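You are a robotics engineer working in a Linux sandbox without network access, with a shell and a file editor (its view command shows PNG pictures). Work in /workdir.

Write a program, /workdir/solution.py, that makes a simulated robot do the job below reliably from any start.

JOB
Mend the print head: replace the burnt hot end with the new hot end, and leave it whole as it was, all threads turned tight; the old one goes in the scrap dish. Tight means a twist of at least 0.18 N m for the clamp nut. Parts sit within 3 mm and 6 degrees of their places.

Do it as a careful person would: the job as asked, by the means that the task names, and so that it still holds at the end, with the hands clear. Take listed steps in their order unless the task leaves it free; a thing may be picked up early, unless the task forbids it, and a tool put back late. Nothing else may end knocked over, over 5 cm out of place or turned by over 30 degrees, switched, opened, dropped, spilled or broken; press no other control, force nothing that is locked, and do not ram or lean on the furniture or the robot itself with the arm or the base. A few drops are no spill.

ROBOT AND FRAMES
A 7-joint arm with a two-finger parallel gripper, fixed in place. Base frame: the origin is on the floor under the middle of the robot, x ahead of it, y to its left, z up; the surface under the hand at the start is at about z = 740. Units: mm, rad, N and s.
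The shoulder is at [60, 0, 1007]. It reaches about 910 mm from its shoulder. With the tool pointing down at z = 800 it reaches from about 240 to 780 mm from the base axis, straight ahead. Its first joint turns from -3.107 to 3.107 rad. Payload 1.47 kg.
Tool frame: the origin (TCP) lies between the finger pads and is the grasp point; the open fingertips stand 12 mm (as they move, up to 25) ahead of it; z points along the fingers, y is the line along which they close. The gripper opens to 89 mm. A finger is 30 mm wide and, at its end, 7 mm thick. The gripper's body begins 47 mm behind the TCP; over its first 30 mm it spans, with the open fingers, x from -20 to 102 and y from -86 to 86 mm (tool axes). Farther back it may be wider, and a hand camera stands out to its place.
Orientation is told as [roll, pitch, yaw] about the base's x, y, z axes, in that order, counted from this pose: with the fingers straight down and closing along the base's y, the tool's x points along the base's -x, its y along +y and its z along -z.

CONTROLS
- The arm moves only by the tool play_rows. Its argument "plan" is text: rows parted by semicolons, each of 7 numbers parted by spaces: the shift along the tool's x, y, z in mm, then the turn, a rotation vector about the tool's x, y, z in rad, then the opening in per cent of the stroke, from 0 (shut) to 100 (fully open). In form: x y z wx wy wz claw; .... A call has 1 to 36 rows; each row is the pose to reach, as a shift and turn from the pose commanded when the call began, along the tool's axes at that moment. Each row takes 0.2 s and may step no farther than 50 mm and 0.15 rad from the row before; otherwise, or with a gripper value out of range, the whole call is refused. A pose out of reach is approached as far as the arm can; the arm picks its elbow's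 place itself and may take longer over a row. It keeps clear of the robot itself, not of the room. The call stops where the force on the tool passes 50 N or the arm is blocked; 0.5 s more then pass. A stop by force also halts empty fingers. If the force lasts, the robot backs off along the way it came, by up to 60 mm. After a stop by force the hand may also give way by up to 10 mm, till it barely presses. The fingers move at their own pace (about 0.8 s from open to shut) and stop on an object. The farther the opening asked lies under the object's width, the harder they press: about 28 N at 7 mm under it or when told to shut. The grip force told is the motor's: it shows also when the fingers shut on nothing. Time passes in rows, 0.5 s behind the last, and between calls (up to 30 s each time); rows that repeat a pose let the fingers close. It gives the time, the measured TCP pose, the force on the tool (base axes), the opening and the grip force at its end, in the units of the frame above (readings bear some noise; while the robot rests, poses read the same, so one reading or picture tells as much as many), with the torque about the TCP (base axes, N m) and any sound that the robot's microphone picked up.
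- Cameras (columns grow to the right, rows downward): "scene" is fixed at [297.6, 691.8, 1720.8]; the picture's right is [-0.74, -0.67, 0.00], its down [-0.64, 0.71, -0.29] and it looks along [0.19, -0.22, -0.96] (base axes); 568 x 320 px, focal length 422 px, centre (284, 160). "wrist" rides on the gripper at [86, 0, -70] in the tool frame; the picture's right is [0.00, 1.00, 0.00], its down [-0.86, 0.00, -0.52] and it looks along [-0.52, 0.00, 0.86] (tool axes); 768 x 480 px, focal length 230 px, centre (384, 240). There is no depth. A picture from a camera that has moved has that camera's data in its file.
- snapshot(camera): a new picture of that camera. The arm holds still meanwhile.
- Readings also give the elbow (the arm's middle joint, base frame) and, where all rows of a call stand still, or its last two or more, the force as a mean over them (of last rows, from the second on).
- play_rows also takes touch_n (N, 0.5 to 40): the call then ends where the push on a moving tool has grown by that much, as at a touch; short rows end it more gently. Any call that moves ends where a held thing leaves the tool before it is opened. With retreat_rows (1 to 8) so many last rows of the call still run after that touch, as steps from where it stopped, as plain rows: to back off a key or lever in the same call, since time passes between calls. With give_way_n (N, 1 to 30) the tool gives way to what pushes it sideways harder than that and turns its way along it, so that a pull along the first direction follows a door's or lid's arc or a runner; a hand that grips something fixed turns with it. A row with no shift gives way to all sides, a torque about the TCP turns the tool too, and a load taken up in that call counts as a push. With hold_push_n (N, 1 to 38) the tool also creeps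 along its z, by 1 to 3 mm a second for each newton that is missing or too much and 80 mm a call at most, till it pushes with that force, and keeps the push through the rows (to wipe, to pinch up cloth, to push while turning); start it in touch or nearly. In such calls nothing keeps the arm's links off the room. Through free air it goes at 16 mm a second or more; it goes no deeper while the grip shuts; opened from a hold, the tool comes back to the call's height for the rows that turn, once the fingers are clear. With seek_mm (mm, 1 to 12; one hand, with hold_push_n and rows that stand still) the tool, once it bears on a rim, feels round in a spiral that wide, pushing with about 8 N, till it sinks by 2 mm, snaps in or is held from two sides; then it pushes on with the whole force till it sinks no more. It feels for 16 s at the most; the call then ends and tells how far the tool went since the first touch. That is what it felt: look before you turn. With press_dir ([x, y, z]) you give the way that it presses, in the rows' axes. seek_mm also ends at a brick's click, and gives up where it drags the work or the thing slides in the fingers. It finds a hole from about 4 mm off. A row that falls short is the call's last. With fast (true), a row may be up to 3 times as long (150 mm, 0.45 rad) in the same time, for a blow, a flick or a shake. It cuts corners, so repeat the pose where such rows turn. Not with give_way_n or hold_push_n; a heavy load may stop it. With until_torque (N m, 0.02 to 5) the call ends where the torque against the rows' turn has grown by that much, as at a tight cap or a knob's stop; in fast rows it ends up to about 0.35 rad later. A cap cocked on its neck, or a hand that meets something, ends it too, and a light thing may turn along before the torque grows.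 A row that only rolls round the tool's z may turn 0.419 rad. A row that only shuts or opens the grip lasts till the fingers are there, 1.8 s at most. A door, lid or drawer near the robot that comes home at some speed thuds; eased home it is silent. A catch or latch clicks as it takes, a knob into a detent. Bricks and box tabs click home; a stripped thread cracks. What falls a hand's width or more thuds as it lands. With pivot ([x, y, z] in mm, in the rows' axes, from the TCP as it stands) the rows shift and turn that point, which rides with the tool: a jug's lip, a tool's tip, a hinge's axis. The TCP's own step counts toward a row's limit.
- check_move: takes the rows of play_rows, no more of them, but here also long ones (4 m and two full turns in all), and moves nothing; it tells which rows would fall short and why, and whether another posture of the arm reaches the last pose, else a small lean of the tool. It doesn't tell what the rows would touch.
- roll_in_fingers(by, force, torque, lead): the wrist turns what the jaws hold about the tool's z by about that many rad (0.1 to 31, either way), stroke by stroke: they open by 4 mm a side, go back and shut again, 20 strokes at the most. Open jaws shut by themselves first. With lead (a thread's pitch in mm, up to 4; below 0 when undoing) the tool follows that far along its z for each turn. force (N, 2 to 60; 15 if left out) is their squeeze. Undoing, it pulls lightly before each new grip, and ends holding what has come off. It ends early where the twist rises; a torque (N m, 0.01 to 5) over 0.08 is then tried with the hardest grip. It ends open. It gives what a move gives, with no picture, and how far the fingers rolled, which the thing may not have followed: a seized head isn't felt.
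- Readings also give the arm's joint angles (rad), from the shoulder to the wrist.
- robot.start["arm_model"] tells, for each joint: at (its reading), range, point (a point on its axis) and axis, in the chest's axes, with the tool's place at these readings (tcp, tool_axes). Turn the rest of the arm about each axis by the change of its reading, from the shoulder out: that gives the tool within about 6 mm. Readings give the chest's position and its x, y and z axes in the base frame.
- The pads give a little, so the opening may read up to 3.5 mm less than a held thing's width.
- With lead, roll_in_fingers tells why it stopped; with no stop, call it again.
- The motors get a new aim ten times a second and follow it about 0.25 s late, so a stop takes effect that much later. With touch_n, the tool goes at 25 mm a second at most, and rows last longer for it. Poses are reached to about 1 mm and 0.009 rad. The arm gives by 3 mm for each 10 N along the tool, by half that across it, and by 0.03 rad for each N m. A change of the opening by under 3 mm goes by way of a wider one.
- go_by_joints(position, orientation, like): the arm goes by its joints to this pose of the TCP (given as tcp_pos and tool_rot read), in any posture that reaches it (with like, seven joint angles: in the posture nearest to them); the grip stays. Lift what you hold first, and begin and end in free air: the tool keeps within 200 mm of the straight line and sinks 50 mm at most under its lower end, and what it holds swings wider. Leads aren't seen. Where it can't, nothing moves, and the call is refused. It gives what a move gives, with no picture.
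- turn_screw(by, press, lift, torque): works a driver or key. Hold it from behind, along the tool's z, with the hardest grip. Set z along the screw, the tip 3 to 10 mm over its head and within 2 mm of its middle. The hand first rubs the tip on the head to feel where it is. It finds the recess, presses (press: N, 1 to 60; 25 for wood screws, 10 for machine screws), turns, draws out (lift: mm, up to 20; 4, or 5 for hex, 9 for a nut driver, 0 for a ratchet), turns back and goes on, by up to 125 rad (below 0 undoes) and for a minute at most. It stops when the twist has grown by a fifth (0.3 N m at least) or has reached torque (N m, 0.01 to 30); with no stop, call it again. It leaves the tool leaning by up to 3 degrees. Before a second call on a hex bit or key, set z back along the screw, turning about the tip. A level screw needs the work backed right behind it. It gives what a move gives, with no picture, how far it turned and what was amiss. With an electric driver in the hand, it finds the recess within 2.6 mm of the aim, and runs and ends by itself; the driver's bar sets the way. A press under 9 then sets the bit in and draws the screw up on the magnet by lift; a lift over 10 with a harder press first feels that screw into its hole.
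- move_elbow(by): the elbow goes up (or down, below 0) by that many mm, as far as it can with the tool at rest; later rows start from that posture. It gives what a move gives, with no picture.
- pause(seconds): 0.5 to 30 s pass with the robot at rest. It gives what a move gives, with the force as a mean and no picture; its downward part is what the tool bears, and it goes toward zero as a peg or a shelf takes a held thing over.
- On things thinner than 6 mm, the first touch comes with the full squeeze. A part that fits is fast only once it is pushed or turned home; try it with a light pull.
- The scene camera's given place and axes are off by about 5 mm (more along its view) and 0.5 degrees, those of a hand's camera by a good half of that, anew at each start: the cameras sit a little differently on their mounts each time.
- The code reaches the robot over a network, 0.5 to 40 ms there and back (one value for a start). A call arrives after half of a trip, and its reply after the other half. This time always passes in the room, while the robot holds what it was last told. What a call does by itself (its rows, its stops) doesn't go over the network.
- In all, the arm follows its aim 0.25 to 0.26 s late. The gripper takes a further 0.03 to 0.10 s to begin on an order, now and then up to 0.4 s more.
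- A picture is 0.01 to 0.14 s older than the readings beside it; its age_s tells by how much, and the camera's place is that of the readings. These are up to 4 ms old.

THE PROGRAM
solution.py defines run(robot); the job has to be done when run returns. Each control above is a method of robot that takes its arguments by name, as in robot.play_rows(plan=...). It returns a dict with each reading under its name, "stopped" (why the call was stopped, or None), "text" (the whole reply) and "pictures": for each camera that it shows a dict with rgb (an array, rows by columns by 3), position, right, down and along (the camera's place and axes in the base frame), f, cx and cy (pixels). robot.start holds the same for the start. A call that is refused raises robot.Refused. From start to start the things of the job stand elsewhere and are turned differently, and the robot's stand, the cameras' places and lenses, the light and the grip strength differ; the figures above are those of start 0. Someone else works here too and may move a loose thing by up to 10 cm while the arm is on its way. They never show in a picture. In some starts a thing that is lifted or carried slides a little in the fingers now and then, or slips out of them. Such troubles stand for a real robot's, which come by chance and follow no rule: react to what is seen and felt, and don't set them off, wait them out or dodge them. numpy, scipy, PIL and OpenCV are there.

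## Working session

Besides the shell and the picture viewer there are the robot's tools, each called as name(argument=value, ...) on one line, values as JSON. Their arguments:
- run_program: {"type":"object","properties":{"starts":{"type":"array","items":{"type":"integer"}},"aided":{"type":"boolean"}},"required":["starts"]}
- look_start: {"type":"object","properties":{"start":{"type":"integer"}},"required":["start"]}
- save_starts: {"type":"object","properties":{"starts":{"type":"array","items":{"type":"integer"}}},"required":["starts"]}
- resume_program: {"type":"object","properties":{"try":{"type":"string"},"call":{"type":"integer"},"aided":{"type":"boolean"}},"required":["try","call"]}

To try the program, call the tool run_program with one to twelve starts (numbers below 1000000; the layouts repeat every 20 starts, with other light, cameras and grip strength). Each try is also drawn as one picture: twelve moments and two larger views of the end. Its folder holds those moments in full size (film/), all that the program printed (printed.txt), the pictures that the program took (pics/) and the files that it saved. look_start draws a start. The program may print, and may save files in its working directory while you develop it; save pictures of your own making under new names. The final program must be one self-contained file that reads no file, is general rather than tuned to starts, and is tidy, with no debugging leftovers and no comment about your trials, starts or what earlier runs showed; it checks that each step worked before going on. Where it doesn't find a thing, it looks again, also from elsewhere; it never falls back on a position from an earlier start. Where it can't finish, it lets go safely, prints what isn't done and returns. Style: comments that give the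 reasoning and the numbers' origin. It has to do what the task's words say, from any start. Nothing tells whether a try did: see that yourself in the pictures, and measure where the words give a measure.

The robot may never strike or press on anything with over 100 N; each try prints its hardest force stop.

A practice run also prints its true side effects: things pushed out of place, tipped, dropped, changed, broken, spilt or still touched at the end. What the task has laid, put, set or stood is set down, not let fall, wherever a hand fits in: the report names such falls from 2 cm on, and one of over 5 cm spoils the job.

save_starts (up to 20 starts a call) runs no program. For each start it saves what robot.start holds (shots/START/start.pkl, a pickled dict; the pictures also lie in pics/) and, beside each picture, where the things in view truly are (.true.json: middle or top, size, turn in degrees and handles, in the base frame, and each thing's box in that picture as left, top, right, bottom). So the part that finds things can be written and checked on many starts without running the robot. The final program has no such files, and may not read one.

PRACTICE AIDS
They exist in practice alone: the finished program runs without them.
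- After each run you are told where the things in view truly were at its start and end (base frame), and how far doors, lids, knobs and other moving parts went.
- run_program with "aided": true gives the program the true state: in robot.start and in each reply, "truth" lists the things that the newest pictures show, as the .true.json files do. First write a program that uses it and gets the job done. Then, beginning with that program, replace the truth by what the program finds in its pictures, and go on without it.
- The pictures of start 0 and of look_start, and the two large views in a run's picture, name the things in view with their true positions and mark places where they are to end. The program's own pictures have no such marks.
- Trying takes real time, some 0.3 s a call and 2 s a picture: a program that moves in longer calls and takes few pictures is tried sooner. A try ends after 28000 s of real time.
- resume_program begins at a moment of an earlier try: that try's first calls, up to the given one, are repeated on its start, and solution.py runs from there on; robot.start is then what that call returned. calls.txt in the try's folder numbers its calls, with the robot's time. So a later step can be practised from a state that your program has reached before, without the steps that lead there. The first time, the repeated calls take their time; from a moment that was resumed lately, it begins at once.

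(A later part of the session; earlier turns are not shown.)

```bash
cd /workdir; for d in runs/046_*; do echo "== $d  inserts: $(awk '/ insert /{if(n)printf "%d ",c; n=1;c=0} /pic[0-9]+ stand/{if(n&&!done)c++} END{print c}' $d/log.txt) overseat $(grep -c 'over seat' $d/log.txt)"; grep -E 'REJECTED|PRINT Try|study_head|-> look_round' $d/log.txt | cut -c1-170; done
```

```text
== runs/046_start60004  inserts: 2 2 2 2 3 2 overseat 8
[24|39]   -> study_head True [463.13 392.49 740.  ] y-55.8 t0.0 mount [-3.09 -1.04  2.3 ] [-1.86  4.14 -0.16]
[40|52] PRINT Trying again: the cowl slipped out of the fingers.
[51|77]   -> look_round cowl True fitted True [463.03 392.35 758.  ] y-55.7 t0.0 stand [463.03 392.35 740.  ] y-55.7 t0.0
== runs/046_start60010  inserts: 2 2 2 2 2 2 overseat 6
[23|31]   -> study_head True [569.82 191.84 740.  ] y-72.9 t0.0 mount [ 1.03 -0.54  1.98] [-3.09  1.04  0.49]
== runs/046_start60011  inserts: 2 2 2 2 2 2 overseat 6
[21|34]   -> study_head True [474.98 116.23 740.  ] y-80.0 t0.0 mount [1.4  2.66 1.48] [-1.24  0.48 -0.45]
== runs/046_start60020  inserts: 2 2 5 2 2 2 overseat 9
[24|40]   -> study_head True [443.59 487.62 740.  ] y-101.4 t0.0 mount [ 0.02  0.31 -1.83] [-1.71 -3.6   1.1 ]
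== runs/046_start60027  inserts: 2 2 2 2 2 2 overseat 7
[28|32]   -> study_head True [492.17 137.08 740.  ] y-72.4 t0.0 mount [-0.24 -1.   -1.5 ] [0.77 3.48 5.64]
== runs/046_start60032  inserts: 2 2 2 2 2 2 overseat 6
[27|37]   -> study_head True [535.31  81.74 740.  ] y-87.2 t0.0 mount [-0.    1.32  3.06] [ 3.87 -2.54 -3.87]
[646|760]   pic224 second nut [536.75  32.47 780.  ] y-87.1 t0.0 d[4.95 0.26 0.  ] ag 0.16/50 REJECTED 
[656|784]   -> look_round second nut True fitted True [536.74  37.25 780.  ] y-87.1 t0.0 stand [534.54  81.2  740.  ] y-87.1 t0.0
== runs/046_start60034  inserts: 1 2 2 2 2 2 2 overseat 6
[23|29]   -> study_head True [611.37 337.09 740.  ] y-143.2 t0.0 mount [ 0.1  -2.19 -6.4 ] [ 0.16  1.14 -0.04]
[313|379] PRINT Trying again: the new hot end slipped out of the fingers.
[324|439]   -> look_round new hot end True fitted True [611.17 336.94 758.  ] y-143.2 t0.0 stand [611.17 336.94 740.  ] y-143.2 t0.0
[668|806]   pic235 fan [610.93 337.71 793.05] y-143.0 t0.2 d[ 0.   -0.09 -0.35] ag 0.43/72 REJECTED 
== runs/046_start60040  inserts: 2 2 4 2 2 2 overseat 9
[24|40]   -> study_head True [443.92 487.11 740.  ] y-101.5 t0.0 mount [-0.73  3.66  2.45] [-4.12  2.    3.09]
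[159|196]   pic64 first nut [276.34 523.01 740.  ] y-33.3 t0.0 d[0.41 0.15 0.  ] ag 0.50/50 REJECTED 
[170|220]   -> look_round first nut True fitted False [276.18 523.18 740.  ] y-33.4 t0.0 stand [443.63 487.15 740.  ] y-101.4 t0.0
[328|394]   pic128 new hot end [653.04 574.4  740.  ] y-73.8 t0.0 d[-1.07 -2.36  0.  ] ag 0.27/137 REJECTED 
[342|435]   -> look_round new hot end True fitted False [650.37 575.35 740.  ] y-164.4 t0.0 stand [443.88 487.29 740.  ] y-101.4 t0.0
== runs/046_start60052  inserts: 2 2 2 2 2 2 overseat 6
[27|36]   -> study_head True [535.11  81.51 740.  ] y-87.3 t0.0 mount [-1.82 -0.45 -2.06] [ 3.39 -2.98  5.53]
== runs/046_start60081  inserts: 2 2 2 2 3 2 overseat 8
[28|37]   -> study_head True [526.69  12.96 740.  ] y-125.7 t0.0 mount [-2.79  0.64 -0.14] [ 0.76 -2.34 -1.28]
[322|394]   pic137 clamp bar [ 361.12 -115.64  740.  ] y-132.7 t0.0 d[ 7.11 -8.04  0.  ] ag 0.10/170 REJECTED 
[333|425]   -> look_round clamp bar True fitted False [ 331.25 -151.3   740.  ] y-148.6 t0.0 stand [526.26  13.36 740.  ] y-126.0 t0.0
== runs/046_start60083  inserts: 0 3 2 2 2 2 2 overseat 9
[32|42]   -> study_head True [636.03  57.88 740.  ] y-97.6 t0.0 mount [-0.1   0.92 -4.79] [0.25 0.82 1.69]
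[311|363] PRINT Trying again: the new hot end slipped out of the fingers.
[323|402]   -> look_round new hot end True fitted False [477.72 -50.   740.  ] y-119.5 t0.0 stand [635.38  58.02 740.  ] y-97.6 t0.0
== runs/046_start60098  inserts: 2 2 2 2 2 2 overseat 6
[23|38]   -> study_head True [661.56 206.58 740.  ] y-108.8 t0.0 mount [ 1.5   1.88 -2.19] [-1.07 -1.2  -5.59]
[633|755]   pic215 fan [493.48 269.65 740.  ] y-95.3 t0.0 d[0. 0. 0.] ag 0.00/110 REJECTED 
[644|779]   -> look_round fan True fitted False [426.   252.28 740.  ] y-88.8 t0.0 stand [660.14 207.15 740.  ] y-108.8 t0.0
```

```bash
cd /workdir; python3 dev/final.py; cp solution.py /tmp/final_047.py; rm -rf /tmp/src_047; cp -r src /tmp/src_047; diff /tmp/final_032.py solution.py; grep -nE "open\(|pickle|truth|imwrite|log\(" solution.py; awk 'length>110' solution.py | wc -l; wc -l solution.py
```

```text
unused {'run': 1758, '_': 497}
undefined []
unused local candidates {'score'}
1769 lines
1044,1045c1044,1045
<         hand, views = self.hand, []
<         # Two views from high up, 150 to either side: a drawing on the leaflet can't pass in both.
---
>         hand, views, shares = self.hand, [], []
>         # Two views from high up and far apart: a drawing on the leaflet can't pass in both.
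1047,1048c1047,1054
<         for height, wrist_angle, aside in ((LOOKOUT, -1.57, 150), (LOOKOUT, 1.57, 150), (130, 1.57, 0),
<                                            (130, 0.0, -30), (130, -1.57, 30)):
---
>         # Glare can wash the head out from one side, so each list has places to spare.
>         high = [(-1.57, 150), (1.57, 150), (2.4, 100), (-2.4, 100), (1.57, 0), (-1.57, 0)]
>         close = [(1.57, 0), (0, -30), (-1.57, 30), (-2.4, 0), (-0.8, -30), (0.8, -30), (2.4, 0)]
>         while len(views) < 5:
>             height, places = (LOOKOUT, high) if len(views) < 2 else (130, close)
>             if not places:
>                 return False
>             wrist_angle, aside = places.pop(0)
1053,1056c1059,1064
<             if agreement([view], HEAD, seen, within=1.5)[0] < 0.45 or gap(seen, head) > 25:
<                 return False
<             head = laid(seen, TABLE_Z)
<             views.append(view)
---
>             if agreement([view], HEAD, seen, within=1.5)[0] > 0.45:
>                 if gap(seen, head) > 25:
>                     return False
>                 head = laid(seen, TABLE_Z)
>                 views.append(view)
>                 shares.append(agreement([view], HEAD, seen)[0])
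1058c1066,1067
<         if min(agreement([view], HEAD, head)[0] for view in views) < 0.4:
---
>         # If the head has stayed put, the one pose suits each view about as well as that view's own did.
>         if any(agreement([view], HEAD, head)[0] < 0.65 * share for view, share in zip(views, shares)):
1097a1107,1109
>         # In strong light the stand's steel base is as white as the table, but its dark plate still shows.
>         if best is None and thing is self.stand and agreement([view], STAND[:1], guess, others, 2)[0] > 0.85:
>             return guess
102:    return 0.25 * np.log(rgb.sum(-1) + 60)
488:    log = np.log(rgb + 40)
0
1768 solution.py
```

run_program(starts=[71300,71301,71302,71303,71305,71306,71309,71312,71315,71316,71317,71319])

```text
start 71300: the program ran to its end; ended at 710 s after 264 calls; force stops 0; side effects: none; picture: runs/047_start71300/film.png
truly, at the start (base frame, mm): print head stand middle [444.0, 488.0, 765.0], turned -101.0 degrees; new hot end middle [647.0, 585.0, 747.0], turned -164.0 degrees; clamp bar middle [444.0, 488.0, 780.0], turned -101.0 degrees; cooling fan middle [444.0, 488.0, 785.0], turned -101.0 degrees; fan cowl middle [444.0, 488.0, 779.0], turned -101.0 degrees; burnt hot end middle [434.0, 489.0, 765.0], turned -101.0 degrees; dish top [494.0, 288.0, 744.0], turned -131.0 degrees; scrap dish middle [494.0, 288.0, 754.0], turned -131.0 degrees; print head leaflet middle [656.0, 219.0, 873.0], turned -136.0 degrees
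truly, at the end (base frame, mm): print head stand middle [443.0, 487.0, 765.0], turned -101.0 degrees; new hot end middle [434.0, 489.0, 765.0], turned -101.0 degrees; clamp bar middle [443.0, 487.0, 780.0], turned -101.0 degrees; cooling fan middle [444.0, 488.0, 785.0], turned -101.0 degrees; fan cowl middle [443.0, 487.0, 779.0], turned -101.0 degrees; burnt hot end middle [496.0, 288.0, 751.0], turned -41.0 degrees; dish top [494.0, 288.0, 744.0], turned -131.0 degrees; scrap dish middle [494.0, 288.0, 754.0], turned -131.0 degrees; print head leaflet middle [656.0, 219.0, 873.0], turned -136.0 degrees; long spacer middle [746.0, 683.0, 751.0], turned -135.0 degrees; thumb nut middle [785.0, 644.0, 747.0], turned -135.0 degrees
The new hot end is in, the head is whole and tight, and the burnt one is in the scrap dish.

start 71301: the program ran to its end; ended at 642 s after 246 calls; force stops 0; side effects: none; picture: runs/047_start71301/film.png
truly, at the start (base frame, mm): print head stand middle [527.0, 13.0, 765.0], turned -126.0 degrees; new hot end middle [529.0, 304.0, 747.0], turned -122.0 degrees; clamp bar middle [527.0, 13.0, 780.0], turned -126.0 degrees; cooling fan middle [527.0, 13.0, 785.0], turned -126.0 degrees; fan cowl middle [527.0, 13.0, 779.0], turned -126.0 degrees; burnt hot end middle [519.0, 19.0, 765.0], turned -126.0 degrees; dish top [687.0, -32.0, 744.0], turned -87.0 degrees
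truly, at the end (base frame, mm): print head stand middle [526.0, 13.0, 765.0], turned -126.0 degrees; new hot end middle [519.0, 19.0, 765.0], turned -126.0 degrees; clamp bar middle [526.0, 13.0, 780.0], turned -126.0 degrees; cooling fan middle [526.0, 13.0, 785.0], turned -125.0 degrees; fan cowl middle [526.0, 13.0, 779.0], turned -126.0 degrees; burnt hot end middle [688.0, -32.0, 751.0], turned -177.0 degrees; dish top [687.0, -32.0, 744.0], turned -87.0 degrees; scrap dish middle [687.0, -32.0, 754.0], turned -87.0 degrees; print head leaflet middle [855.0, 56.0, 873.0], turned -89.0 degrees
The new hot end is in, the head is whole and tight, and the burnt one is in the scrap dish.

start 71302: the program ran to its end; ended at 682 s after 249 calls; force stops 0; side effects: none; picture: runs/047_start71302/film.png
truly, at the start (base frame, mm): print head stand middle [602.0, -74.0, 765.0], turned -99.0 degrees; new hot end middle [536.0, 239.0, 747.0], turned 75.0 degrees; cooling fan middle [602.0, -74.0, 785.0], turned -99.0 degrees; fan cowl middle [602.0, -74.0, 779.0], turned -99.0 degrees; burnt hot end middle [593.0, -72.0, 765.0], turned -99.0 degrees; dish top [791.0, -44.0, 744.0], turned -88.0 degrees
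truly, at the end (base frame, mm): print head stand middle [602.0, -74.0, 765.0], turned -99.0 degrees; new hot end middle [593.0, -72.0, 765.0], turned -99.0 degrees; clamp bar middle [601.0, -74.0, 780.0], turned -99.0 degrees; cooling fan middle [601.0, -74.0, 785.0], turned -99.0 degrees; fan cowl middle [602.0, -74.0, 779.0], turned -99.0 degrees; burnt hot end middle [792.0, -44.0, 751.0], turned 2.0 degrees; dish top [791.0, -44.0, 744.0], turned -88.0 degrees; scrap dish middle [791.0, -44.0, 754.0], turned -88.0 degrees; print head leaflet middle [970.0, -7.0, 873.0], turned -91.0 degrees
The new hot end is in, the head is whole and tight, and the burnt one is in the scrap dish.

start 71303: the program ran to its end; ended at 766 s after 258 calls; force stops 0; side effects: none; picture: runs/047_start71303/film.png
truly, at the start (base frame, mm): print head stand middle [636.0, 58.0, 765.0], turned -98.0 degrees; new hot end middle [464.0, -37.0, 747.0], turned -103.0 degrees; cooling fan middle [636.0, 58.0, 785.0], turned -98.0 degrees; fan cowl middle [636.0, 58.0, 779.0], turned -98.0 degrees; burnt hot end middle [626.0, 59.0, 765.0], turned -98.0 degrees; dish top [570.0, -187.0, 744.0], turned -102.0 degrees; scrap dish middle [570.0, -187.0, 754.0], turned -102.0 degrees
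truly, at the end (base frame, mm): print head stand middle [635.0, 58.0, 765.0], turned -98.0 degrees; new hot end middle [626.0, 59.0, 765.0], turned -98.0 degrees; clamp bar middle [634.0, 57.0, 780.0], turned -98.0 degrees; cooling fan middle [635.0, 58.0, 785.0], turned -98.0 degrees; fan cowl middle [635.0, 58.0, 779.0], turned -98.0 degrees; burnt hot end middle [571.0, -186.0, 751.0], turned -12.0 degrees; dish top [570.0, -187.0, 744.0], turned -102.0 degrees; print head leaflet middle [873.0, -35.0, 873.0], turned -91.0 degrees; scrap dish middle [570.0, -187.0, 754.0], turned -102.0 degrees; thumb nut middle [650.0, 360.0, 747.0], turned -90.0 degrees; long spacer middle [595.0, 360.0, 751.0], turned -90.0 degrees; short spacer middle [545.0, 360.0, 745.0], turned -90.0 degrees; short spacer middle [495.0, 360.0, 745.0], turned -90.0 degrees; pillar middle [645.0, 410.0, 757.0], turned -90.0 degrees; pillar middle [595.0, 410.0, 757.0], turned -90.0 degrees; thumb nut middle [700.0, 405.0, 747.0], turned -90.0 degrees
The new hot end is in, the head is whole and tight, and the burnt one is in the scrap dish.

start 71305: the program ran to its end; ended at 639 s after 247 calls; force stops 0; side effects: none; picture: runs/047_start71305/film.png
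truly, at the start (base frame, mm): print head stand middle [720.0, 237.0, 765.0], turned -86.0 degrees; new hot end middle [625.0, 385.0, 747.0], turned -169.0 degrees; cooling fan middle [720.0, 237.0, 785.0], turned -86.0 degrees; fan cowl middle [720.0, 237.0, 779.0], turned -86.0 degrees; burnt hot end middle [710.0, 237.0, 765.0], turned -86.0 degrees; dish top [641.0, 9.0, 744.0], turned -74.0 degrees; scrap dish middle [641.0, 9.0, 754.0], turned -74.0 degrees
truly, at the end (base frame, mm): print head stand middle [719.0, 237.0, 765.0], turned -86.0 degrees; new hot end middle [709.0, 236.0, 765.0], turned -86.0 degrees; clamp bar middle [719.0, 238.0, 780.0], turned -86.0 degrees; cooling fan middle [719.0, 237.0, 785.0], turned -86.0 degrees; fan cowl middle [719.0, 237.0, 779.0], turned -86.0 degrees; burnt hot end middle [642.0, 9.0, 751.0], turned 16.0 degrees; dish top [641.0, 9.0, 744.0], turned -74.0 degrees; print head leaflet middle [917.0, 147.0, 873.0], turned -92.0 degrees; scrap dish middle [641.0, 9.0, 754.0], turned -74.0 degrees; thumb nut middle [700.0, 560.0, 747.0], turned -90.0 degrees; long spacer middle [645.0, 560.0, 751.0], turned -90.0 degrees; short spacer middle [595.0, 560.0, 745.0], turned -90.0 degrees; short spacer middle [545.0, 560.0, 745.0], turned -90.0 degrees; pillar middle [695.0, 610.0, 757.0], turned -90.0 degrees; thumb nut middle [750.0, 605.0, 747.0], turned -90.0 degrees; pillar middle [645.0, 610.0, 757.0], turned -90.0 degrees
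The new hot end is in, the head is whole and tight, and the burnt one is in the scrap dish.

start 71306: the program ran to its end; ended at 844 s after 287 calls; force stops 0; side effects: none; picture: runs/047_start71306/film.png
truly, at the start (base frame, mm): print head stand middle [573.0, 46.0, 765.0], turned -65.0 degrees; new hot end middle [726.0, 319.0, 747.0], turned 171.0 degrees; clamp bar middle [573.0, 46.0, 780.0], turned -65.0 degrees; cooling fan middle [573.0, 46.0, 785.0], turned -65.0 degrees; fan cowl middle [573.0, 46.0, 779.0], turned -65.0 degrees; burnt hot end middle [564.0, 42.0, 765.0], turned -65.0 degrees; dish top [747.0, -16.0, 744.0], turned -103.0 degrees; scrap dish middle [747.0, -16.0, 754.0], turned -103.0 degrees
truly, at the end (base frame, mm): print head stand middle [572.0, 46.0, 765.0], turned -65.0 degrees; new hot end middle [563.0, 41.0, 765.0], turned -65.0 degrees; clamp bar middle [571.0, 46.0, 780.0], turned -65.0 degrees; cooling fan middle [572.0, 46.0, 785.0], turned -65.0 degrees; fan cowl middle [572.0, 46.0, 779.0], turned -65.0 degrees; burnt hot end middle [748.0, -16.0, 751.0], turned 166.0 degrees; dish top [747.0, -16.0, 744.0], turned -103.0 degrees; scrap dish middle [747.0, -16.0, 754.0], turned -103.0 degrees; print head leaflet middle [968.0, 101.0, 873.0], turned -89.0 degrees
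Trying again: the new hot end slipped out of the fingers.
The new hot end is in, the head is whole and tight, and the burnt one is in the scrap dish.

start 71309: the program ran to its end; ended at 641 s after 252 calls; force stops 0; side effects: none; picture: runs/047_start71309/film.png
truly, at the start (base frame, mm): print head stand middle [540.0, 53.0, 765.0], turned -65.0 degrees; new hot end middle [564.0, 229.0, 747.0], turned -155.0 degrees; cooling fan middle [540.0, 53.0, 785.0], turned -65.0 degrees; fan cowl middle [540.0, 53.0, 779.0], turned -65.0 degrees; burnt hot end middle [532.0, 49.0, 765.0], turned -65.0 degrees; dish top [605.0, -136.0, 744.0], turned -92.0 degrees; scrap dish middle [605.0, -136.0, 754.0], turned -92.0 degrees; print head leaflet middle [852.0, 2.0, 873.0], turned -89.0 degrees
truly, at the end (base frame, mm): print head stand middle [540.0, 53.0, 765.0], turned -64.0 degrees; new hot end middle [531.0, 49.0, 765.0], turned -65.0 degrees; clamp bar middle [539.0, 54.0, 780.0], turned -64.0 degrees; cooling fan middle [539.0, 54.0, 785.0], turned -64.0 degrees; fan cowl middle [540.0, 53.0, 779.0], turned -64.0 degrees; burnt hot end middle [605.0, -135.0, 751.0], turned 178.0 degrees; dish top [605.0, -136.0, 744.0], turned -92.0 degrees; scrap dish middle [605.0, -136.0, 754.0], turned -92.0 degrees; print head leaflet middle [852.0, 2.0, 873.0], turned -89.0 degrees; long spacer middle [595.0, 410.0, 751.0], turned -90.0 degrees; short spacer middle [495.0, 410.0, 745.0], turned -90.0 degrees; thumb nut middle [650.0, 410.0, 747.0], turned -90.0 degrees; pillar middle [495.0, 460.0, 757.0], turned -90.0 degrees; pillar middle [595.0, 460.0, 757.0], turned -90.0 degrees
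The new hot end is in, the head is whole and tight, and the burnt one is in the scrap dish.

start 71312: the program ran to its end; ended at 811 s after 263 calls; force stops 0; side effects: none; picture: runs/047_start71312/film.png
truly, at the start (base frame, mm): print head stand middle [535.0, 82.0, 765.0], turned -87.0 degrees; new hot end middle [525.0, 384.0, 747.0], turned -84.0 degrees; cooling fan middle [535.0, 82.0, 785.0], turned -87.0 degrees; fan cowl middle [535.0, 82.0, 779.0], turned -87.0 degrees; burnt hot end middle [526.0, 81.0, 765.0], turned -87.0 degrees; dish top [690.0, 41.0, 744.0], turned -95.0 degrees; short spacer middle [495.0, 510.0, 745.0], turned -90.0 degrees; pillar middle [495.0, 560.0, 757.0], turned -90.0 degrees; short spacer middle [545.0, 510.0, 745.0], turned -90.0 degrees; pillar middle [545.0, 560.0, 757.0], turned -90.0 degrees
truly, at the end (base frame, mm): print head stand middle [534.0, 82.0, 765.0], turned -88.0 degrees; new hot end middle [524.0, 82.0, 765.0], turned -88.0 degrees; clamp bar middle [534.0, 82.0, 780.0], turned -88.0 degrees; cooling fan middle [534.0, 83.0, 785.0], turned -88.0 degrees; fan cowl middle [534.0, 82.0, 779.0], turned -88.0 degrees; burnt hot end middle [692.0, 40.0, 751.0], turned 175.0 degrees; dish top [690.0, 41.0, 744.0], turned -95.0 degrees; scrap dish middle [690.0, 41.0, 754.0], turned -95.0 degrees; print head leaflet middle [865.0, 98.0, 873.0], turned -87.0 degrees
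The new hot end is in, the head is whole and tight, and the burnt one is in the scrap dish.

start 71315: the program ran to its end; ended at 788 s after 254 calls; force stops 0; side effects: none; picture: runs/047_start71315/film.png
truly, at the start (base frame, mm): print head stand middle [538.0, 91.0, 765.0], turned -121.0 degrees; new hot end middle [520.0, 260.0, 747.0], turned -54.0 degrees; cooling fan middle [538.0, 91.0, 785.0], turned -121.0 degrees; fan cowl middle [538.0, 91.0, 779.0], turned -121.0 degrees; burnt hot end middle [530.0, 96.0, 765.0], turned -121.0 degrees; dish top [634.0, -190.0, 744.0], turned -110.0 degrees; short spacer middle [495.0, 360.0, 745.0], turned -90.0 degrees
truly, at the end (base frame, mm): print head stand middle [537.0, 92.0, 765.0], turned -121.0 degrees; new hot end middle [529.0, 96.0, 765.0], turned -121.0 degrees; clamp bar middle [536.0, 92.0, 780.0], turned -121.0 degrees; cooling fan middle [537.0, 92.0, 785.0], turned -121.0 degrees; fan cowl middle [537.0, 92.0, 779.0], turned -121.0 degrees; burnt hot end middle [635.0, -193.0, 751.0], turned -20.0 degrees; dish top [634.0, -190.0, 744.0], turned -110.0 degrees; short spacer middle [545.0, 360.0, 745.0], turned -90.0 degrees; long spacer middle [595.0, 360.0, 751.0], turned -90.0 degrees; short spacer middle [495.0, 360.0, 745.0], turned -90.0 degrees; thumb nut middle [650.0, 360.0, 747.0], turned -90.0 degrees; scrap dish middle [634.0, -190.0, 754.0], turned -110.0 degrees; pillar middle [545.0, 410.0, 757.0], turned -90.0 degrees; pillar middle [595.0, 410.0, 757.0], turned -90.0 degrees; print head leaflet middle [871.0, -54.0, 873.0], turned -89.0 degrees; pillar middle [645.0, 410.0, 757.0], turned -90.0 degrees
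The new hot end is in, the head is whole and tight, and the burnt one is in the scrap dish.

start 71316: the program ran to its end; ended at 738 s after 287 calls; force stops 0; side effects: none; picture: runs/047_start71316/film.png
truly, at the start (base frame, mm): print head stand middle [567.0, 86.0, 765.0], turned -59.0 degrees; new hot end middle [716.0, 314.0, 747.0], turned -102.0 degrees; cooling fan middle [567.0, 86.0, 785.0], turned -59.0 degrees; fan cowl middle [567.0, 86.0, 779.0], turned -59.0 degrees; burnt hot end middle [559.0, 81.0, 765.0], turned -59.0 degrees; dish top [732.0, 62.0, 744.0], turned -102.0 degrees; short spacer middle [545.0, 510.0, 745.0], turned -90.0 degrees; pillar middle [545.0, 560.0, 757.0], turned -90.0 degrees; short spacer middle [595.0, 510.0, 745.0], turned -90.0 degrees; pillar middle [595.0, 560.0, 757.0], turned -90.0 degrees
truly, at the end (base frame, mm): print head stand middle [567.0, 86.0, 765.0], turned -59.0 degrees; new hot end middle [559.0, 81.0, 765.0], turned -59.0 degrees; clamp bar middle [567.0, 86.0, 780.0], turned -59.0 degrees; cooling fan middle [567.0, 87.0, 785.0], turned -59.0 degrees; fan cowl middle [567.0, 86.0, 779.0], turned -59.0 degrees; burnt hot end middle [734.0, 60.0, 751.0], turned 168.0 degrees; dish top [732.0, 62.0, 744.0], turned -102.0 degrees; scrap dish middle [732.0, 62.0, 754.0], turned -102.0 degrees; print head leaflet middle [923.0, 87.0, 873.0], turned -89.0 degrees
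Trying again: the clamp bar slipped out of the fingers.
Trying again: the new hot end slipped out of the fingers.
The new hot end is in, the head is whole and tight, and the burnt one is in the scrap dish.

start 71317: the program ran to its end; ended at 650 s after 246 calls; force stops 0; side effects: none; picture: runs/047_start71317/film.png
truly, at the start (base frame, mm): print head stand middle [720.0, 162.0, 765.0], turned -89.0 degrees; new hot end middle [541.0, 201.0, 747.0], turned -61.0 degrees; cooling fan middle [720.0, 162.0, 785.0], turned -89.0 degrees; fan cowl middle [720.0, 162.0, 779.0], turned -89.0 degrees; burnt hot end middle [710.0, 162.0, 765.0], turned -89.0 degrees; dish top [766.0, -72.0, 744.0], turned -56.0 degrees; scrap dish middle [766.0, -72.0, 754.0], turned -56.0 degrees
truly, at the end (base frame, mm): print head stand middle [720.0, 162.0, 765.0], turned -89.0 degrees; new hot end middle [710.0, 162.0, 765.0], turned -89.0 degrees; clamp bar middle [719.0, 162.0, 780.0], turned -89.0 degrees; cooling fan middle [720.0, 162.0, 785.0], turned -89.0 degrees; fan cowl middle [720.0, 162.0, 779.0], turned -89.0 degrees; burnt hot end middle [768.0, -71.0, 751.0], turned 34.0 degrees; dish top [766.0, -72.0, 744.0], turned -57.0 degrees; print head leaflet middle [955.0, 6.0, 873.0], turned -89.0 degrees; scrap dish middle [766.0, -72.0, 754.0], turned -57.0 degrees; long spacer middle [695.0, 410.0, 751.0], turned -90.0 degrees; thumb nut middle [750.0, 410.0, 747.0], turned -90.0 degrees; pillar middle [695.0, 460.0, 757.0], turned -90.0 degrees; pillar middle [745.0, 460.0, 757.0], turned -90.0 degrees; pillar middle [645.0, 460.0, 757.0], turned -90.0 degrees; thumb nut middle [800.0, 455.0, 747.0], turned -90.0 degrees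; pillar middle [595.0, 460.0, 757.0], turned -90.0 degrees
The new hot end is in, the head is whole and tight, and the burnt one is in the scrap dish.

start 71319: the program ran to its end; ended at 695 s after 256 calls; force stops 0; side effects: none; picture: runs/047_start71319/film.png
truly, at the start (base frame, mm): print head stand middle [598.0, 96.0, 765.0], turned -126.0 degrees; new hot end middle [641.0, 398.0, 747.0], turned 12.0 degrees; clamp bar middle [598.0, 96.0, 780.0], turned -126.0 degrees; cooling fan middle [598.0, 96.0, 785.0], turned -126.0 degrees; fan cowl middle [598.0, 96.0, 779.0], turned -126.0 degrees; burnt hot end middle [590.0, 102.0, 765.0], turned -126.0 degrees; dish top [781.0, 119.0, 744.0], turned -64.0 degrees
truly, at the end (base frame, mm): print head stand middle [597.0, 96.0, 765.0], turned -126.0 degrees; new hot end middle [590.0, 101.0, 765.0], turned -126.0 degrees; clamp bar middle [597.0, 96.0, 780.0], turned -126.0 degrees; cooling fan middle [597.0, 96.0, 785.0], turned -126.0 degrees; fan cowl middle [597.0, 96.0, 779.0], turned -126.0 degrees; burnt hot end middle [781.0, 121.0, 751.0], turned 27.0 degrees; dish top [781.0, 119.0, 744.0], turned -64.0 degrees; scrap dish middle [781.0, 119.0, 754.0], turned -64.0 degrees; print head leaflet middle [983.0, 118.0, 873.0], turned -90.0 degrees
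The new hot end is in, the head is whole and tight, and the burnt one is in the scrap dish.
```

```bash
cd /workdir; cat dev/nuts.py; head -5 runs/047_start71300/calls.txt | cut -c1-200; grep -h roll_in runs/047_start71300/calls.txt | cut -c1-260
```

```text
import glob,cv2,numpy as np,sys,os
tiles=[]
for d in sorted(glob.glob('runs/032_*'))+sorted(glob.glob('runs/038_*')):
    L=[l.split() for l in open(d+'/calls.txt') if l[0].isdigit()]
    last=max(int(l[0]) for l in L if l[-1]=='roll_in_fingers')
    n=sum(l[-1]=='snapshot' and int(l[0])>last for l in L)
    pics=sorted(glob.glob(d+'/pics/*_wrist.png'))[-n:]
    im=cv2.imread(pics[4]); t=cv2.resize(im[20:420,134:634],(250,200),interpolation=cv2.INTER_AREA)
    cv2.putText(t,d.split('start')[1],(4,16),0,0.55,(0,255,255),2); tiles.append(t)
cv2.imwrite('/tmp/nuts.png',np.vstack([np.hstack(tiles[i:i+6]) for i in range(0,24,6)]))
1 1.0 s play_rows
2 2.6 s go_by_joints
3 2.6 s snapshot
4 5.9 s play_rows
5 5.9 s snapshot
194 471.0 s roll_in_fingers
196 501.5 s roll_in_fingers
223 601.2 s roll_in_fingers
225 655.2 s roll_in_fingers
```

run_program(starts=[82404,82407,82408,82410,82411,82413,82414,82418,82422,82425,82430,82437])

```text
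start 82404: the program ran to its end; ended at 796 s after 268 calls; force stops 0; side effects: none; picture: runs/048_start82404/film.png
truly, at the start (base frame, mm): print head stand middle [463.0, 393.0, 765.0], turned -56.0 degrees; new hot end middle [507.0, 563.0, 747.0], turned 129.0 degrees; clamp bar middle [463.0, 393.0, 780.0], turned -56.0 degrees; cooling fan middle [463.0, 393.0, 785.0], turned -56.0 degrees; fan cowl middle [463.0, 393.0, 779.0], turned -56.0 degrees; burnt hot end middle [455.0, 387.0, 765.0], turned -56.0 degrees; dish top [651.0, 273.0, 744.0], turned -70.0 degrees
truly, at the end (base frame, mm): print head stand middle [463.0, 392.0, 765.0], turned -56.0 degrees; new hot end middle [454.0, 387.0, 765.0], turned -56.0 degrees; clamp bar middle [462.0, 392.0, 780.0], turned -56.0 degrees; cooling fan middle [462.0, 392.0, 785.0], turned -56.0 degrees; fan cowl middle [463.0, 392.0, 779.0], turned -56.0 degrees; burnt hot end middle [650.0, 272.0, 751.0], turned -161.0 degrees; dish top [651.0, 273.0, 744.0], turned -70.0 degrees; scrap dish middle [651.0, 273.0, 754.0], turned -70.0 degrees; print head leaflet middle [870.0, 370.0, 873.0], turned -87.0 degrees; short spacer middle [495.0, 760.0, 745.0], turned -90.0 degrees; short spacer middle [545.0, 760.0, 745.0], turned -90.0 degrees; long spacer middle [595.0, 760.0, 751.0], turned -90.0 degrees
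The new hot end is in, the head is whole and tight, and the burnt one is in the scrap dish.

start 82407: the program ran to its end; ended at 698 s after 255 calls; force stops 0; side effects: none; picture: runs/048_start82407/film.png
truly, at the start (base frame, mm): print head stand middle [492.0, 137.0, 765.0], turned -72.0 degrees; new hot end middle [678.0, 94.0, 747.0], turned -160.0 degrees; clamp bar middle [492.0, 137.0, 780.0], turned -72.0 degrees; cooling fan middle [493.0, 137.0, 785.0], turned -72.0 degrees; fan cowl middle [492.0, 137.0, 779.0], turned -72.0 degrees; burnt hot end middle [483.0, 134.0, 765.0], turned -72.0 degrees; dish top [578.0, -90.0, 744.0], turned -64.0 degrees; scrap dish middle [578.0, -90.0, 754.0], turned -64.0 degrees
truly, at the end (base frame, mm): print head stand middle [492.0, 137.0, 765.0], turned -73.0 degrees; new hot end middle [483.0, 134.0, 765.0], turned -73.0 degrees; clamp bar middle [492.0, 138.0, 780.0], turned -73.0 degrees; cooling fan middle [492.0, 137.0, 785.0], turned -73.0 degrees; fan cowl middle [492.0, 137.0, 779.0], turned -72.0 degrees; burnt hot end middle [577.0, -90.0, 751.0], turned 26.0 degrees; dish top [579.0, -90.0, 744.0], turned -64.0 degrees; scrap dish middle [579.0, -90.0, 754.0], turned -64.0 degrees; short spacer middle [495.0, 410.0, 745.0], turned -90.0 degrees; short spacer middle [545.0, 410.0, 745.0], turned -90.0 degrees; long spacer middle [595.0, 410.0, 751.0], turned -90.0 degrees; thumb nut middle [650.0, 410.0, 747.0], turned -90.0 degrees; pillar middle [495.0, 460.0, 757.0], turned -90.0 degrees; pillar middle [545.0, 460.0, 757.0], turned -90.0 degrees; pillar middle [595.0, 460.0, 757.0], turned -90.0 degrees; print head leaflet middle [855.0, 26.0, 873.0], turned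 -91.0 degrees
The new hot end is in, the head is whole and tight, and the burnt one is in the scrap dish.

start 82408: the program ran to its end; ended at 768 s after 252 calls; force stops 0; side effects: none; picture: runs/048_start82408/film.png
truly, at the start (base frame, mm): print head stand middle [701.0, 105.0, 765.0], turned -126.0 degrees; new hot end middle [527.0, 67.0, 747.0], turned 137.0 degrees; cooling fan middle [701.0, 105.0, 785.0], turned -126.0 degrees; fan cowl middle [701.0, 105.0, 779.0], turned -126.0 degrees; burnt hot end middle [694.0, 111.0, 765.0], turned -126.0 degrees; dish top [732.0, -105.0, 744.0], turned -103.0 degrees
truly, at the end (base frame, mm): print head stand middle [700.0, 105.0, 765.0], turned -127.0 degrees; new hot end middle [692.0, 111.0, 765.0], turned -127.0 degrees; clamp bar middle [700.0, 105.0, 780.0], turned -127.0 degrees; cooling fan middle [701.0, 105.0, 785.0], turned -127.0 degrees; fan cowl middle [700.0, 105.0, 779.0], turned -127.0 degrees; burnt hot end middle [733.0, -106.0, 751.0], turned 167.0 degrees; dish top [732.0, -105.0, 744.0], turned -103.0 degrees; print head leaflet middle [920.0, 33.0, 873.0], turned -90.0 degrees; scrap dish middle [732.0, -105.0, 754.0], turned -103.0 degrees; thumb nut middle [700.0, 410.0, 747.0], turned -90.0 degrees; long spacer middle [645.0, 410.0, 751.0], turned -90.0 degrees; short spacer middle [595.0, 410.0, 745.0], turned -90.0 degrees; short spacer middle [545.0, 410.0, 745.0], turned -90.0 degrees; pillar middle [695.0, 460.0, 757.0], turned -90.0 degrees; thumb nut middle [750.0, 455.0, 747.0], turned -90.0 degrees; pillar middle [645.0, 460.0, 757.0], turned -90.0 degrees
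The new hot end is in, the head is whole and tight, and the burnt one is in the scrap dish.

start 82410: the program ran to its end; ended at 870 s after 302 calls; force stops 0; side effects: none; picture: runs/048_start82410/film.png
truly, at the start (base frame, mm): print head stand middle [570.0, 192.0, 765.0], turned -73.0 degrees; new hot end middle [768.0, 405.0, 747.0], turned -34.0 degrees; cooling fan middle [570.0, 192.0, 785.0], turned -73.0 degrees; fan cowl middle [570.0, 192.0, 779.0], turned -73.0 degrees; burnt hot end middle [561.0, 189.0, 765.0], turned -73.0 degrees; dish top [724.0, 49.0, 744.0], turned -93.0 degrees; scrap dish middle [724.0, 49.0, 754.0], turned -93.0 degrees
truly, at the end (base frame, mm): print head stand middle [568.0, 192.0, 765.0], turned -72.0 degrees; new hot end middle [559.0, 188.0, 765.0], turned -72.0 degrees; clamp bar middle [568.0, 191.0, 780.0], turned -72.0 degrees; cooling fan middle [567.0, 191.0, 785.0], turned -72.0 degrees; fan cowl middle [568.0, 192.0, 779.0], turned -73.0 degrees; burnt hot end middle [725.0, 49.0, 751.0], turned 176.0 degrees; dish top [724.0, 49.0, 744.0], turned -93.0 degrees; scrap dish middle [724.0, 49.0, 754.0], turned -93.0 degrees; print head leaflet middle [905.0, 103.0, 873.0], turned -90.0 degrees; short spacer middle [545.0, 510.0, 745.0], turned -90.0 degrees; short spacer middle [595.0, 510.0, 745.0], turned -90.0 degrees; long spacer middle [645.0, 510.0, 751.0], turned -90.0 degrees; thumb nut middle [700.0, 510.0, 747.0], turned -90.0 degrees; pillar middle [545.0, 560.0, 757.0], turned -90.0 degrees; pillar middle [595.0, 560.0, 757.0], turned -90.0 degrees; pillar middle [645.0, 560.0, 757.0], turned -90.0 degrees
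Trying again: the new hot end slipped out of the fingers.
The new hot end is in, the head is whole and tight, and the burnt one is in the scrap dish.

start 82411: the program ran to its end; ended at 637 s after 246 calls; force stops 0; side effects: none; picture: runs/048_start82411/film.png
truly, at the start (base frame, mm): print head stand middle [475.0, 117.0, 765.0], turned -80.0 degrees; new hot end middle [622.0, 103.0, 747.0], turned -86.0 degrees; cooling fan middle [475.0, 117.0, 785.0], turned -80.0 degrees; fan cowl middle [475.0, 117.0, 779.0], turned -80.0 degrees; burnt hot end middle [465.0, 115.0, 765.0], turned -80.0 degrees; dish top [685.0, -12.0, 744.0], turned -75.0 degrees; short spacer middle [495.0, 410.0, 745.0], turned -90.0 degrees; pillar middle [495.0, 460.0, 757.0], turned -90.0 degrees; short spacer middle [545.0, 410.0, 745.0], turned -90.0 degrees; pillar middle [545.0, 460.0, 757.0], turned -90.0 degrees; long spacer middle [595.0, 410.0, 751.0], turned -90.0 degrees; pillar middle [595.0, 460.0, 757.0], turned -90.0 degrees
truly, at the end (base frame, mm): print head stand middle [474.0, 117.0, 765.0], turned -80.0 degrees; new hot end middle [464.0, 115.0, 765.0], turned -80.0 degrees; clamp bar middle [474.0, 116.0, 780.0], turned -80.0 degrees; cooling fan middle [474.0, 116.0, 785.0], turned -79.0 degrees; fan cowl middle [474.0, 117.0, 779.0], turned -81.0 degrees; burnt hot end middle [686.0, -12.0, 751.0], turned -164.0 degrees; dish top [685.0, -12.0, 744.0], turned -75.0 degrees; scrap dish middle [685.0, -12.0, 754.0], turned -75.0 degrees; long spacer middle [595.0, 410.0, 751.0], turned -90.0 degrees; pillar middle [495.0, 460.0, 757.0], turned -90.0 degrees; thumb nut middle [650.0, 410.0, 747.0], turned -90.0 degrees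; pillar middle [545.0, 460.0, 757.0], turned -90.0 degrees; pillar middle [595.0, 460.0, 757.0], turned -90.0 degrees; pillar middle [645.0, 460.0, 757.0], turned -90.0 degrees; print head leaflet middle [877.0, -46.0, 873.0], turned -91.0 degrees; thumb nut middle [700.0, 455.0, 747.0], turned -90.0 degrees
The new hot end is in, the head is whole and tight, and the burnt one is in the scrap dish.

start 82413: the program ran to its end; ended at 680 s after 244 calls; force stops 0; side effects: none; picture: runs/048_start82413/film.png
truly, at the start (base frame, mm): print head stand middle [619.0, 239.0, 765.0], turned -99.0 degrees; new hot end middle [596.0, 408.0, 747.0], turned 73.0 degrees; clamp bar middle [619.0, 239.0, 780.0], turned -99.0 degrees; cooling fan middle [619.0, 239.0, 785.0], turned -99.0 degrees; fan cowl middle [619.0, 239.0, 779.0], turned -99.0 degrees; burnt hot end middle [610.0, 241.0, 765.0], turned -99.0 degrees; dish top [792.0, 119.0, 744.0], turned -76.0 degrees; short spacer middle [595.0, 510.0, 745.0], turned -90.0 degrees; short spacer middle [645.0, 510.0, 745.0], turned -90.0 degrees; pillar middle [595.0, 560.0, 757.0], turned -90.0 degrees; long spacer middle [695.0, 510.0, 751.0], turned -90.0 degrees; scrap dish middle [792.0, 119.0, 754.0], turned -76.0 degrees; pillar middle [645.0, 560.0, 757.0], turned -90.0 degrees
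truly, at the end (base frame, mm): print head stand middle [619.0, 239.0, 765.0], turned -99.0 degrees; new hot end middle [609.0, 240.0, 765.0], turned -100.0 degrees; clamp bar middle [619.0, 239.0, 780.0], turned -99.0 degrees; cooling fan middle [618.0, 239.0, 785.0], turned -99.0 degrees; fan cowl middle [619.0, 239.0, 779.0], turned -99.0 degrees; burnt hot end middle [791.0, 120.0, 751.0], turned 14.0 degrees; dish top [792.0, 119.0, 744.0], turned -76.0 degrees; scrap dish middle [792.0, 119.0, 754.0], turned -76.0 degrees; short spacer middle [595.0, 510.0, 745.0], turned -90.0 degrees; short spacer middle [645.0, 510.0, 745.0], turned -90.0 degrees; long spacer middle [695.0, 510.0, 751.0], turned -90.0 degrees; thumb nut middle [750.0, 510.0, 747.0], turned -90.0 degrees; pillar middle [595.0, 560.0, 757.0], turned -90.0 degrees; pillar middle [645.0, 560.0, 757.0], turned -90.0 degrees; pillar middle [695.0, 560.0, 757.0], turned -90.0 degrees; print head leaflet middle [968.0, 123.0, 873.0], turned -89.0 degrees
The new hot end is in, the head is whole and tight, and the burnt one is in the scrap dish.

start 82414: the program ran to its end; ended at 763 s after 254 calls; force stops 0; side effects: none; picture: runs/048_start82414/film.png
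truly, at the start (base frame, mm): print head stand middle [611.0, 337.0, 765.0], turned -143.0 degrees; new hot end middle [671.0, 179.0, 747.0], turned 92.0 degrees; clamp bar middle [611.0, 337.0, 780.0], turned -143.0 degrees; cooling fan middle [611.0, 337.0, 785.0], turned -143.0 degrees; fan cowl middle [611.0, 337.0, 779.0], turned -143.0 degrees; burnt hot end middle [605.0, 345.0, 765.0], turned -143.0 degrees; dish top [648.0, 26.0, 744.0], turned -108.0 degrees; short spacer middle [545.0, 560.0, 745.0], turned -90.0 degrees; short spacer middle [595.0, 560.0, 745.0], turned -90.0 degrees; scrap dish middle [648.0, 26.0, 754.0], turned -108.0 degrees; pillar middle [545.0, 610.0, 757.0], turned -90.0 degrees; long spacer middle [645.0, 560.0, 751.0], turned -90.0 degrees; pillar middle [595.0, 610.0, 757.0], turned -90.0 degrees; thumb nut middle [700.0, 560.0, 747.0], turned -90.0 degrees; pillar middle [645.0, 610.0, 757.0], turned -90.0 degrees
truly, at the end (base frame, mm): print head stand middle [610.0, 337.0, 765.0], turned -144.0 degrees; new hot end middle [605.0, 345.0, 765.0], turned -144.0 degrees; clamp bar middle [610.0, 338.0, 780.0], turned -144.0 degrees; cooling fan middle [610.0, 337.0, 785.0], turned -144.0 degrees; fan cowl middle [610.0, 337.0, 779.0], turned -144.0 degrees; burnt hot end middle [648.0, 23.0, 751.0], turned -18.0 degrees; dish top [648.0, 26.0, 744.0], turned -108.0 degrees; long spacer middle [645.0, 560.0, 751.0], turned -90.0 degrees; short spacer middle [595.0, 560.0, 745.0], turned -90.0 degrees; short spacer middle [545.0, 560.0, 745.0], turned -90.0 degrees; thumb nut middle [700.0, 560.0, 747.0], turned -90.0 degrees; pillar middle [595.0, 610.0, 757.0], turned -90.0 degrees; pillar middle [645.0, 610.0,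 757.0], turned -90.0 degrees; pillar middle [545.0, 610.0, 757.0], turned -90.0 degrees; pillar middle [695.0, 610.0, 757.0], turned -90.0 degrees; thumb nut middle [750.0, 605.0, 747.0], turned -90.0 degrees
The new hot end is in, the head is whole and tight, and the burnt one is in the scrap dish.

start 82418: the program ran to its end; ended at 681 s after 275 calls; force stops 0; side effects: none; picture: runs/048_start82418/film.png
truly, at the start (base frame, mm): print head stand middle [662.0, 207.0, 765.0], turned -109.0 degrees; new hot end middle [483.0, 164.0, 747.0], turned 154.0 degrees; cooling fan middle [662.0, 207.0, 785.0], turned -109.0 degrees; fan cowl middle [662.0, 207.0, 779.0], turned -109.0 degrees; burnt hot end middle [653.0, 210.0, 765.0], turned -109.0 degrees; dish top [676.0, -100.0, 744.0], turned -122.0 degrees; pillar middle [495.0, 510.0, 757.0], turned -90.0 degrees; short spacer middle [495.0, 460.0, 745.0], turned -90.0 degrees; pillar middle [545.0, 510.0, 757.0], turned -90.0 degrees; short spacer middle [545.0, 460.0, 745.0], turned -90.0 degrees; long spacer middle [595.0, 460.0, 751.0], turned -90.0 degrees; pillar middle [595.0, 510.0, 757.0], turned -90.0 degrees; pillar middle [645.0, 510.0, 757.0], turned -90.0 degrees; thumb nut middle [650.0, 460.0, 747.0], turned -90.0 degrees; gearbox base middle [565.0, 685.0, 773.0], turned -90.0 degrees
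truly, at the end (base frame, mm): print head stand middle [661.0, 207.0, 765.0], turned -109.0 degrees; new hot end middle [652.0, 210.0, 765.0], turned -109.0 degrees; clamp bar middle [660.0, 206.0, 780.0], turned -109.0 degrees; cooling fan middle [660.0, 207.0, 785.0], turned -109.0 degrees; fan cowl middle [661.0, 207.0, 779.0], turned -109.0 degrees; burnt hot end middle [675.0, -99.0, 751.0], turned -32.0 degrees; dish top [676.0, -100.0, 744.0], turned -122.0 degrees; print head leaflet middle [870.0, 83.0, 873.0], turned -91.0 degrees; thumb nut middle [650.0, 460.0, 747.0], turned -90.0 degrees; long spacer middle [595.0, 460.0, 751.0], turned -90.0 degrees; short spacer middle [545.0, 460.0, 745.0], turned -90.0 degrees; pillar middle [645.0, 510.0, 757.0], turned -90.0 degrees; thumb nut middle [700.0, 505.0, 747.0], turned -90.0 degrees; pillar middle [595.0, 510.0, 757.0], turned -90.0 degrees; short spacer middle [495.0, 460.0, 745.0], turned -90.0 degrees; scrap dish middle [676.0, -100.0, 754.0], turned -122.0 degrees
The new hot end is in, the head is whole and tight, and the burnt one is in the scrap dish.

start 82422: the program ran to its end; ended at 665 s after 259 calls; force stops 0; side effects: none; picture: runs/048_start82422/film.png
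truly, at the start (base frame, mm): print head stand middle [602.0, -74.0, 765.0], turned -99.0 degrees; new hot end middle [536.0, 239.0, 747.0], turned 75.0 degrees; clamp bar middle [602.0, -74.0, 780.0], turned -99.0 degrees; cooling fan middle [602.0, -74.0, 785.0], turned -99.0 degrees; fan cowl middle [602.0, -74.0, 779.0], turned -99.0 degrees; burnt hot end middle [593.0, -72.0, 765.0], turned -99.0 degrees; dish top [791.0, -44.0, 744.0], turned -88.0 degrees
truly, at the end (base frame, mm): print head stand middle [601.0, -74.0, 765.0], turned -99.0 degrees; new hot end middle [592.0, -72.0, 765.0], turned -99.0 degrees; clamp bar middle [601.0, -74.0, 780.0], turned -99.0 degrees; cooling fan middle [601.0, -73.0, 785.0], turned -99.0 degrees; fan cowl middle [601.0, -74.0, 779.0], turned -99.0 degrees; burnt hot end middle [789.0, -43.0, 751.0], turned 2.0 degrees; dish top [791.0, -44.0, 744.0], turned -88.0 degrees; scrap dish middle [791.0, -44.0, 754.0], turned -88.0 degrees; print head leaflet middle [970.0, -7.0, 873.0], turned -91.0 degrees
The new hot end is in, the head is whole and tight, and the burnt one is in the scrap dish.

start 82425: the program ran to its end; ended at 718 s after 277 calls; force stops 0; side effects: none; picture: runs/048_start82425/film.png
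truly, at the start (base frame, mm): print head stand middle [720.0, 237.0, 765.0], turned -86.0 degrees; new hot end middle [625.0, 385.0, 747.0], turned -169.0 degrees; clamp bar middle [720.0, 237.0, 780.0], turned -86.0 degrees; cooling fan middle [720.0, 237.0, 785.0], turned -86.0 degrees; fan cowl middle [720.0, 237.0, 779.0], turned -86.0 degrees; burnt hot end middle [710.0, 237.0, 765.0], turned -86.0 degrees; dish top [641.0, 9.0, 744.0], turned -74.0 degrees; scrap dish middle [641.0, 9.0, 754.0], turned -74.0 degrees
truly, at the end (base frame, mm): print head stand middle [719.0, 237.0, 765.0], turned -86.0 degrees; new hot end middle [709.0, 237.0, 765.0], turned -86.0 degrees; clamp bar middle [719.0, 238.0, 780.0], turned -87.0 degrees; cooling fan middle [719.0, 237.0, 785.0], turned -86.0 degrees; fan cowl middle [719.0, 237.0, 779.0], turned -86.0 degrees; burnt hot end middle [642.0, 9.0, 751.0], turned 16.0 degrees; dish top [641.0, 9.0, 744.0], turned -74.0 degrees; print head leaflet middle [917.0, 147.0, 873.0], turned -92.0 degrees; scrap dish middle [641.0, 9.0, 754.0], turned -74.0 degrees; thumb nut middle [700.0, 560.0, 747.0], turned -90.0 degrees; long spacer middle [645.0, 560.0, 751.0], turned -90.0 degrees; pillar middle [695.0, 610.0, 757.0], turned -90.0 degrees; thumb nut middle [750.0, 605.0, 747.0], turned -90.0 degrees
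Trying again: the cowl slipped out of the fingers.
The new hot end is in, the head is whole and tight, and the burnt one is in the scrap dish.

start 82430: the program ran to its end; ended at 762 s after 273 calls; force stops 0; side effects: none; picture: runs/048_start82430/film.png
truly, at the start (base frame, mm): print head stand middle [570.0, 192.0, 765.0], turned -73.0 degrees; new hot end middle [768.0, 405.0, 747.0], turned -34.0 degrees; cooling fan middle [570.0, 192.0, 785.0], turned -73.0 degrees; fan cowl middle [570.0, 192.0, 779.0], turned -73.0 degrees; burnt hot end middle [561.0, 189.0, 765.0], turned -73.0 degrees; dish top [724.0, 49.0, 744.0], turned -93.0 degrees; scrap dish middle [724.0, 49.0, 754.0], turned -93.0 degrees
truly, at the end (base frame, mm): print head stand middle [570.0, 192.0, 765.0], turned -73.0 degrees; new hot end middle [560.0, 188.0, 765.0], turned -73.0 degrees; clamp bar middle [570.0, 191.0, 780.0], turned -73.0 degrees; cooling fan middle [569.0, 192.0, 785.0], turned -73.0 degrees; fan cowl middle [570.0, 192.0, 779.0], turned -73.0 degrees; burnt hot end middle [725.0, 48.0, 751.0], turned 177.0 degrees; dish top [724.0, 49.0, 744.0], turned -93.0 degrees; scrap dish middle [724.0, 49.0, 754.0], turned -93.0 degrees; print head leaflet middle [905.0, 103.0, 873.0], turned -90.0 degrees; short spacer middle [595.0, 510.0, 745.0], turned -90.0 degrees; short spacer middle [545.0, 510.0, 745.0], turned -90.0 degrees; long spacer middle [645.0, 510.0, 751.0], turned -90.0 degrees; thumb nut middle [700.0, 510.0, 747.0], turned -90.0 degrees; pillar middle [595.0, 560.0, 757.0], turned -90.0 degrees; pillar middle [545.0, 560.0, 757.0], turned -90.0 degrees; pillar middle [645.0, 560.0, 757.0], turned -90.0 degrees
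The new hot end is in, the head is whole and tight, and the burnt one is in the scrap dish.

start 82437: the program ran to its end; ended at 884 s after 333 calls; force stops 0; side effects: none; picture: runs/048_start82437/film.png
truly, at the start (base frame, mm): print head stand middle [720.0, 162.0, 765.0], turned -89.0 degrees; new hot end middle [541.0, 201.0, 747.0], turned -61.0 degrees; cooling fan middle [720.0, 162.0, 785.0], turned -89.0 degrees; fan cowl middle [720.0, 162.0, 779.0], turned -89.0 degrees; burnt hot end middle [710.0, 162.0, 765.0], turned -89.0 degrees; dish top [766.0, -72.0, 744.0], turned -56.0 degrees; short spacer middle [595.0, 410.0, 745.0], turned -90.0 degrees; pillar middle [595.0, 460.0, 757.0], turned -90.0 degrees; short spacer middle [645.0, 410.0, 745.0], turned -90.0 degrees; pillar middle [645.0, 460.0, 757.0], turned -90.0 degrees
truly, at the end (base frame, mm): print head stand middle [719.0, 162.0, 765.0], turned -90.0 degrees; new hot end middle [710.0, 162.0, 765.0], turned -90.0 degrees; clamp bar middle [720.0, 162.0, 780.0], turned -90.0 degrees; cooling fan middle [719.0, 162.0, 785.0], turned -90.0 degrees; fan cowl middle [719.0, 162.0, 779.0], turned -89.0 degrees; burnt hot end middle [765.0, -71.0, 751.0], turned 34.0 degrees; dish top [766.0, -72.0, 744.0], turned -56.0 degrees; print head leaflet middle [955.0, 6.0, 873.0], turned -89.0 degrees; scrap dish middle [766.0, -72.0, 754.0], turned -56.0 degrees; long spacer middle [695.0, 410.0, 751.0], turned -90.0 degrees; thumb nut middle [750.0, 410.0, 747.0], turned -90.0 degrees; short spacer middle [645.0, 410.0, 745.0], turned -90.0 degrees; short spacer middle [595.0, 410.0, 745.0], turned -90.0 degrees; pillar middle [695.0, 460.0, 757.0],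 turned -90.0 degrees; pillar middle [745.0, 460.0, 757.0], turned -90.0 degrees; pillar middle [645.0, 460.0, 757.0], turned -90.0 degrees
Trying again: the clamp bar slipped out of the fingers.
Trying again: the new hot end slipped out of the fingers.
The new hot end is in, the head is whole and tight, and the burnt one is in the scrap dish.
```

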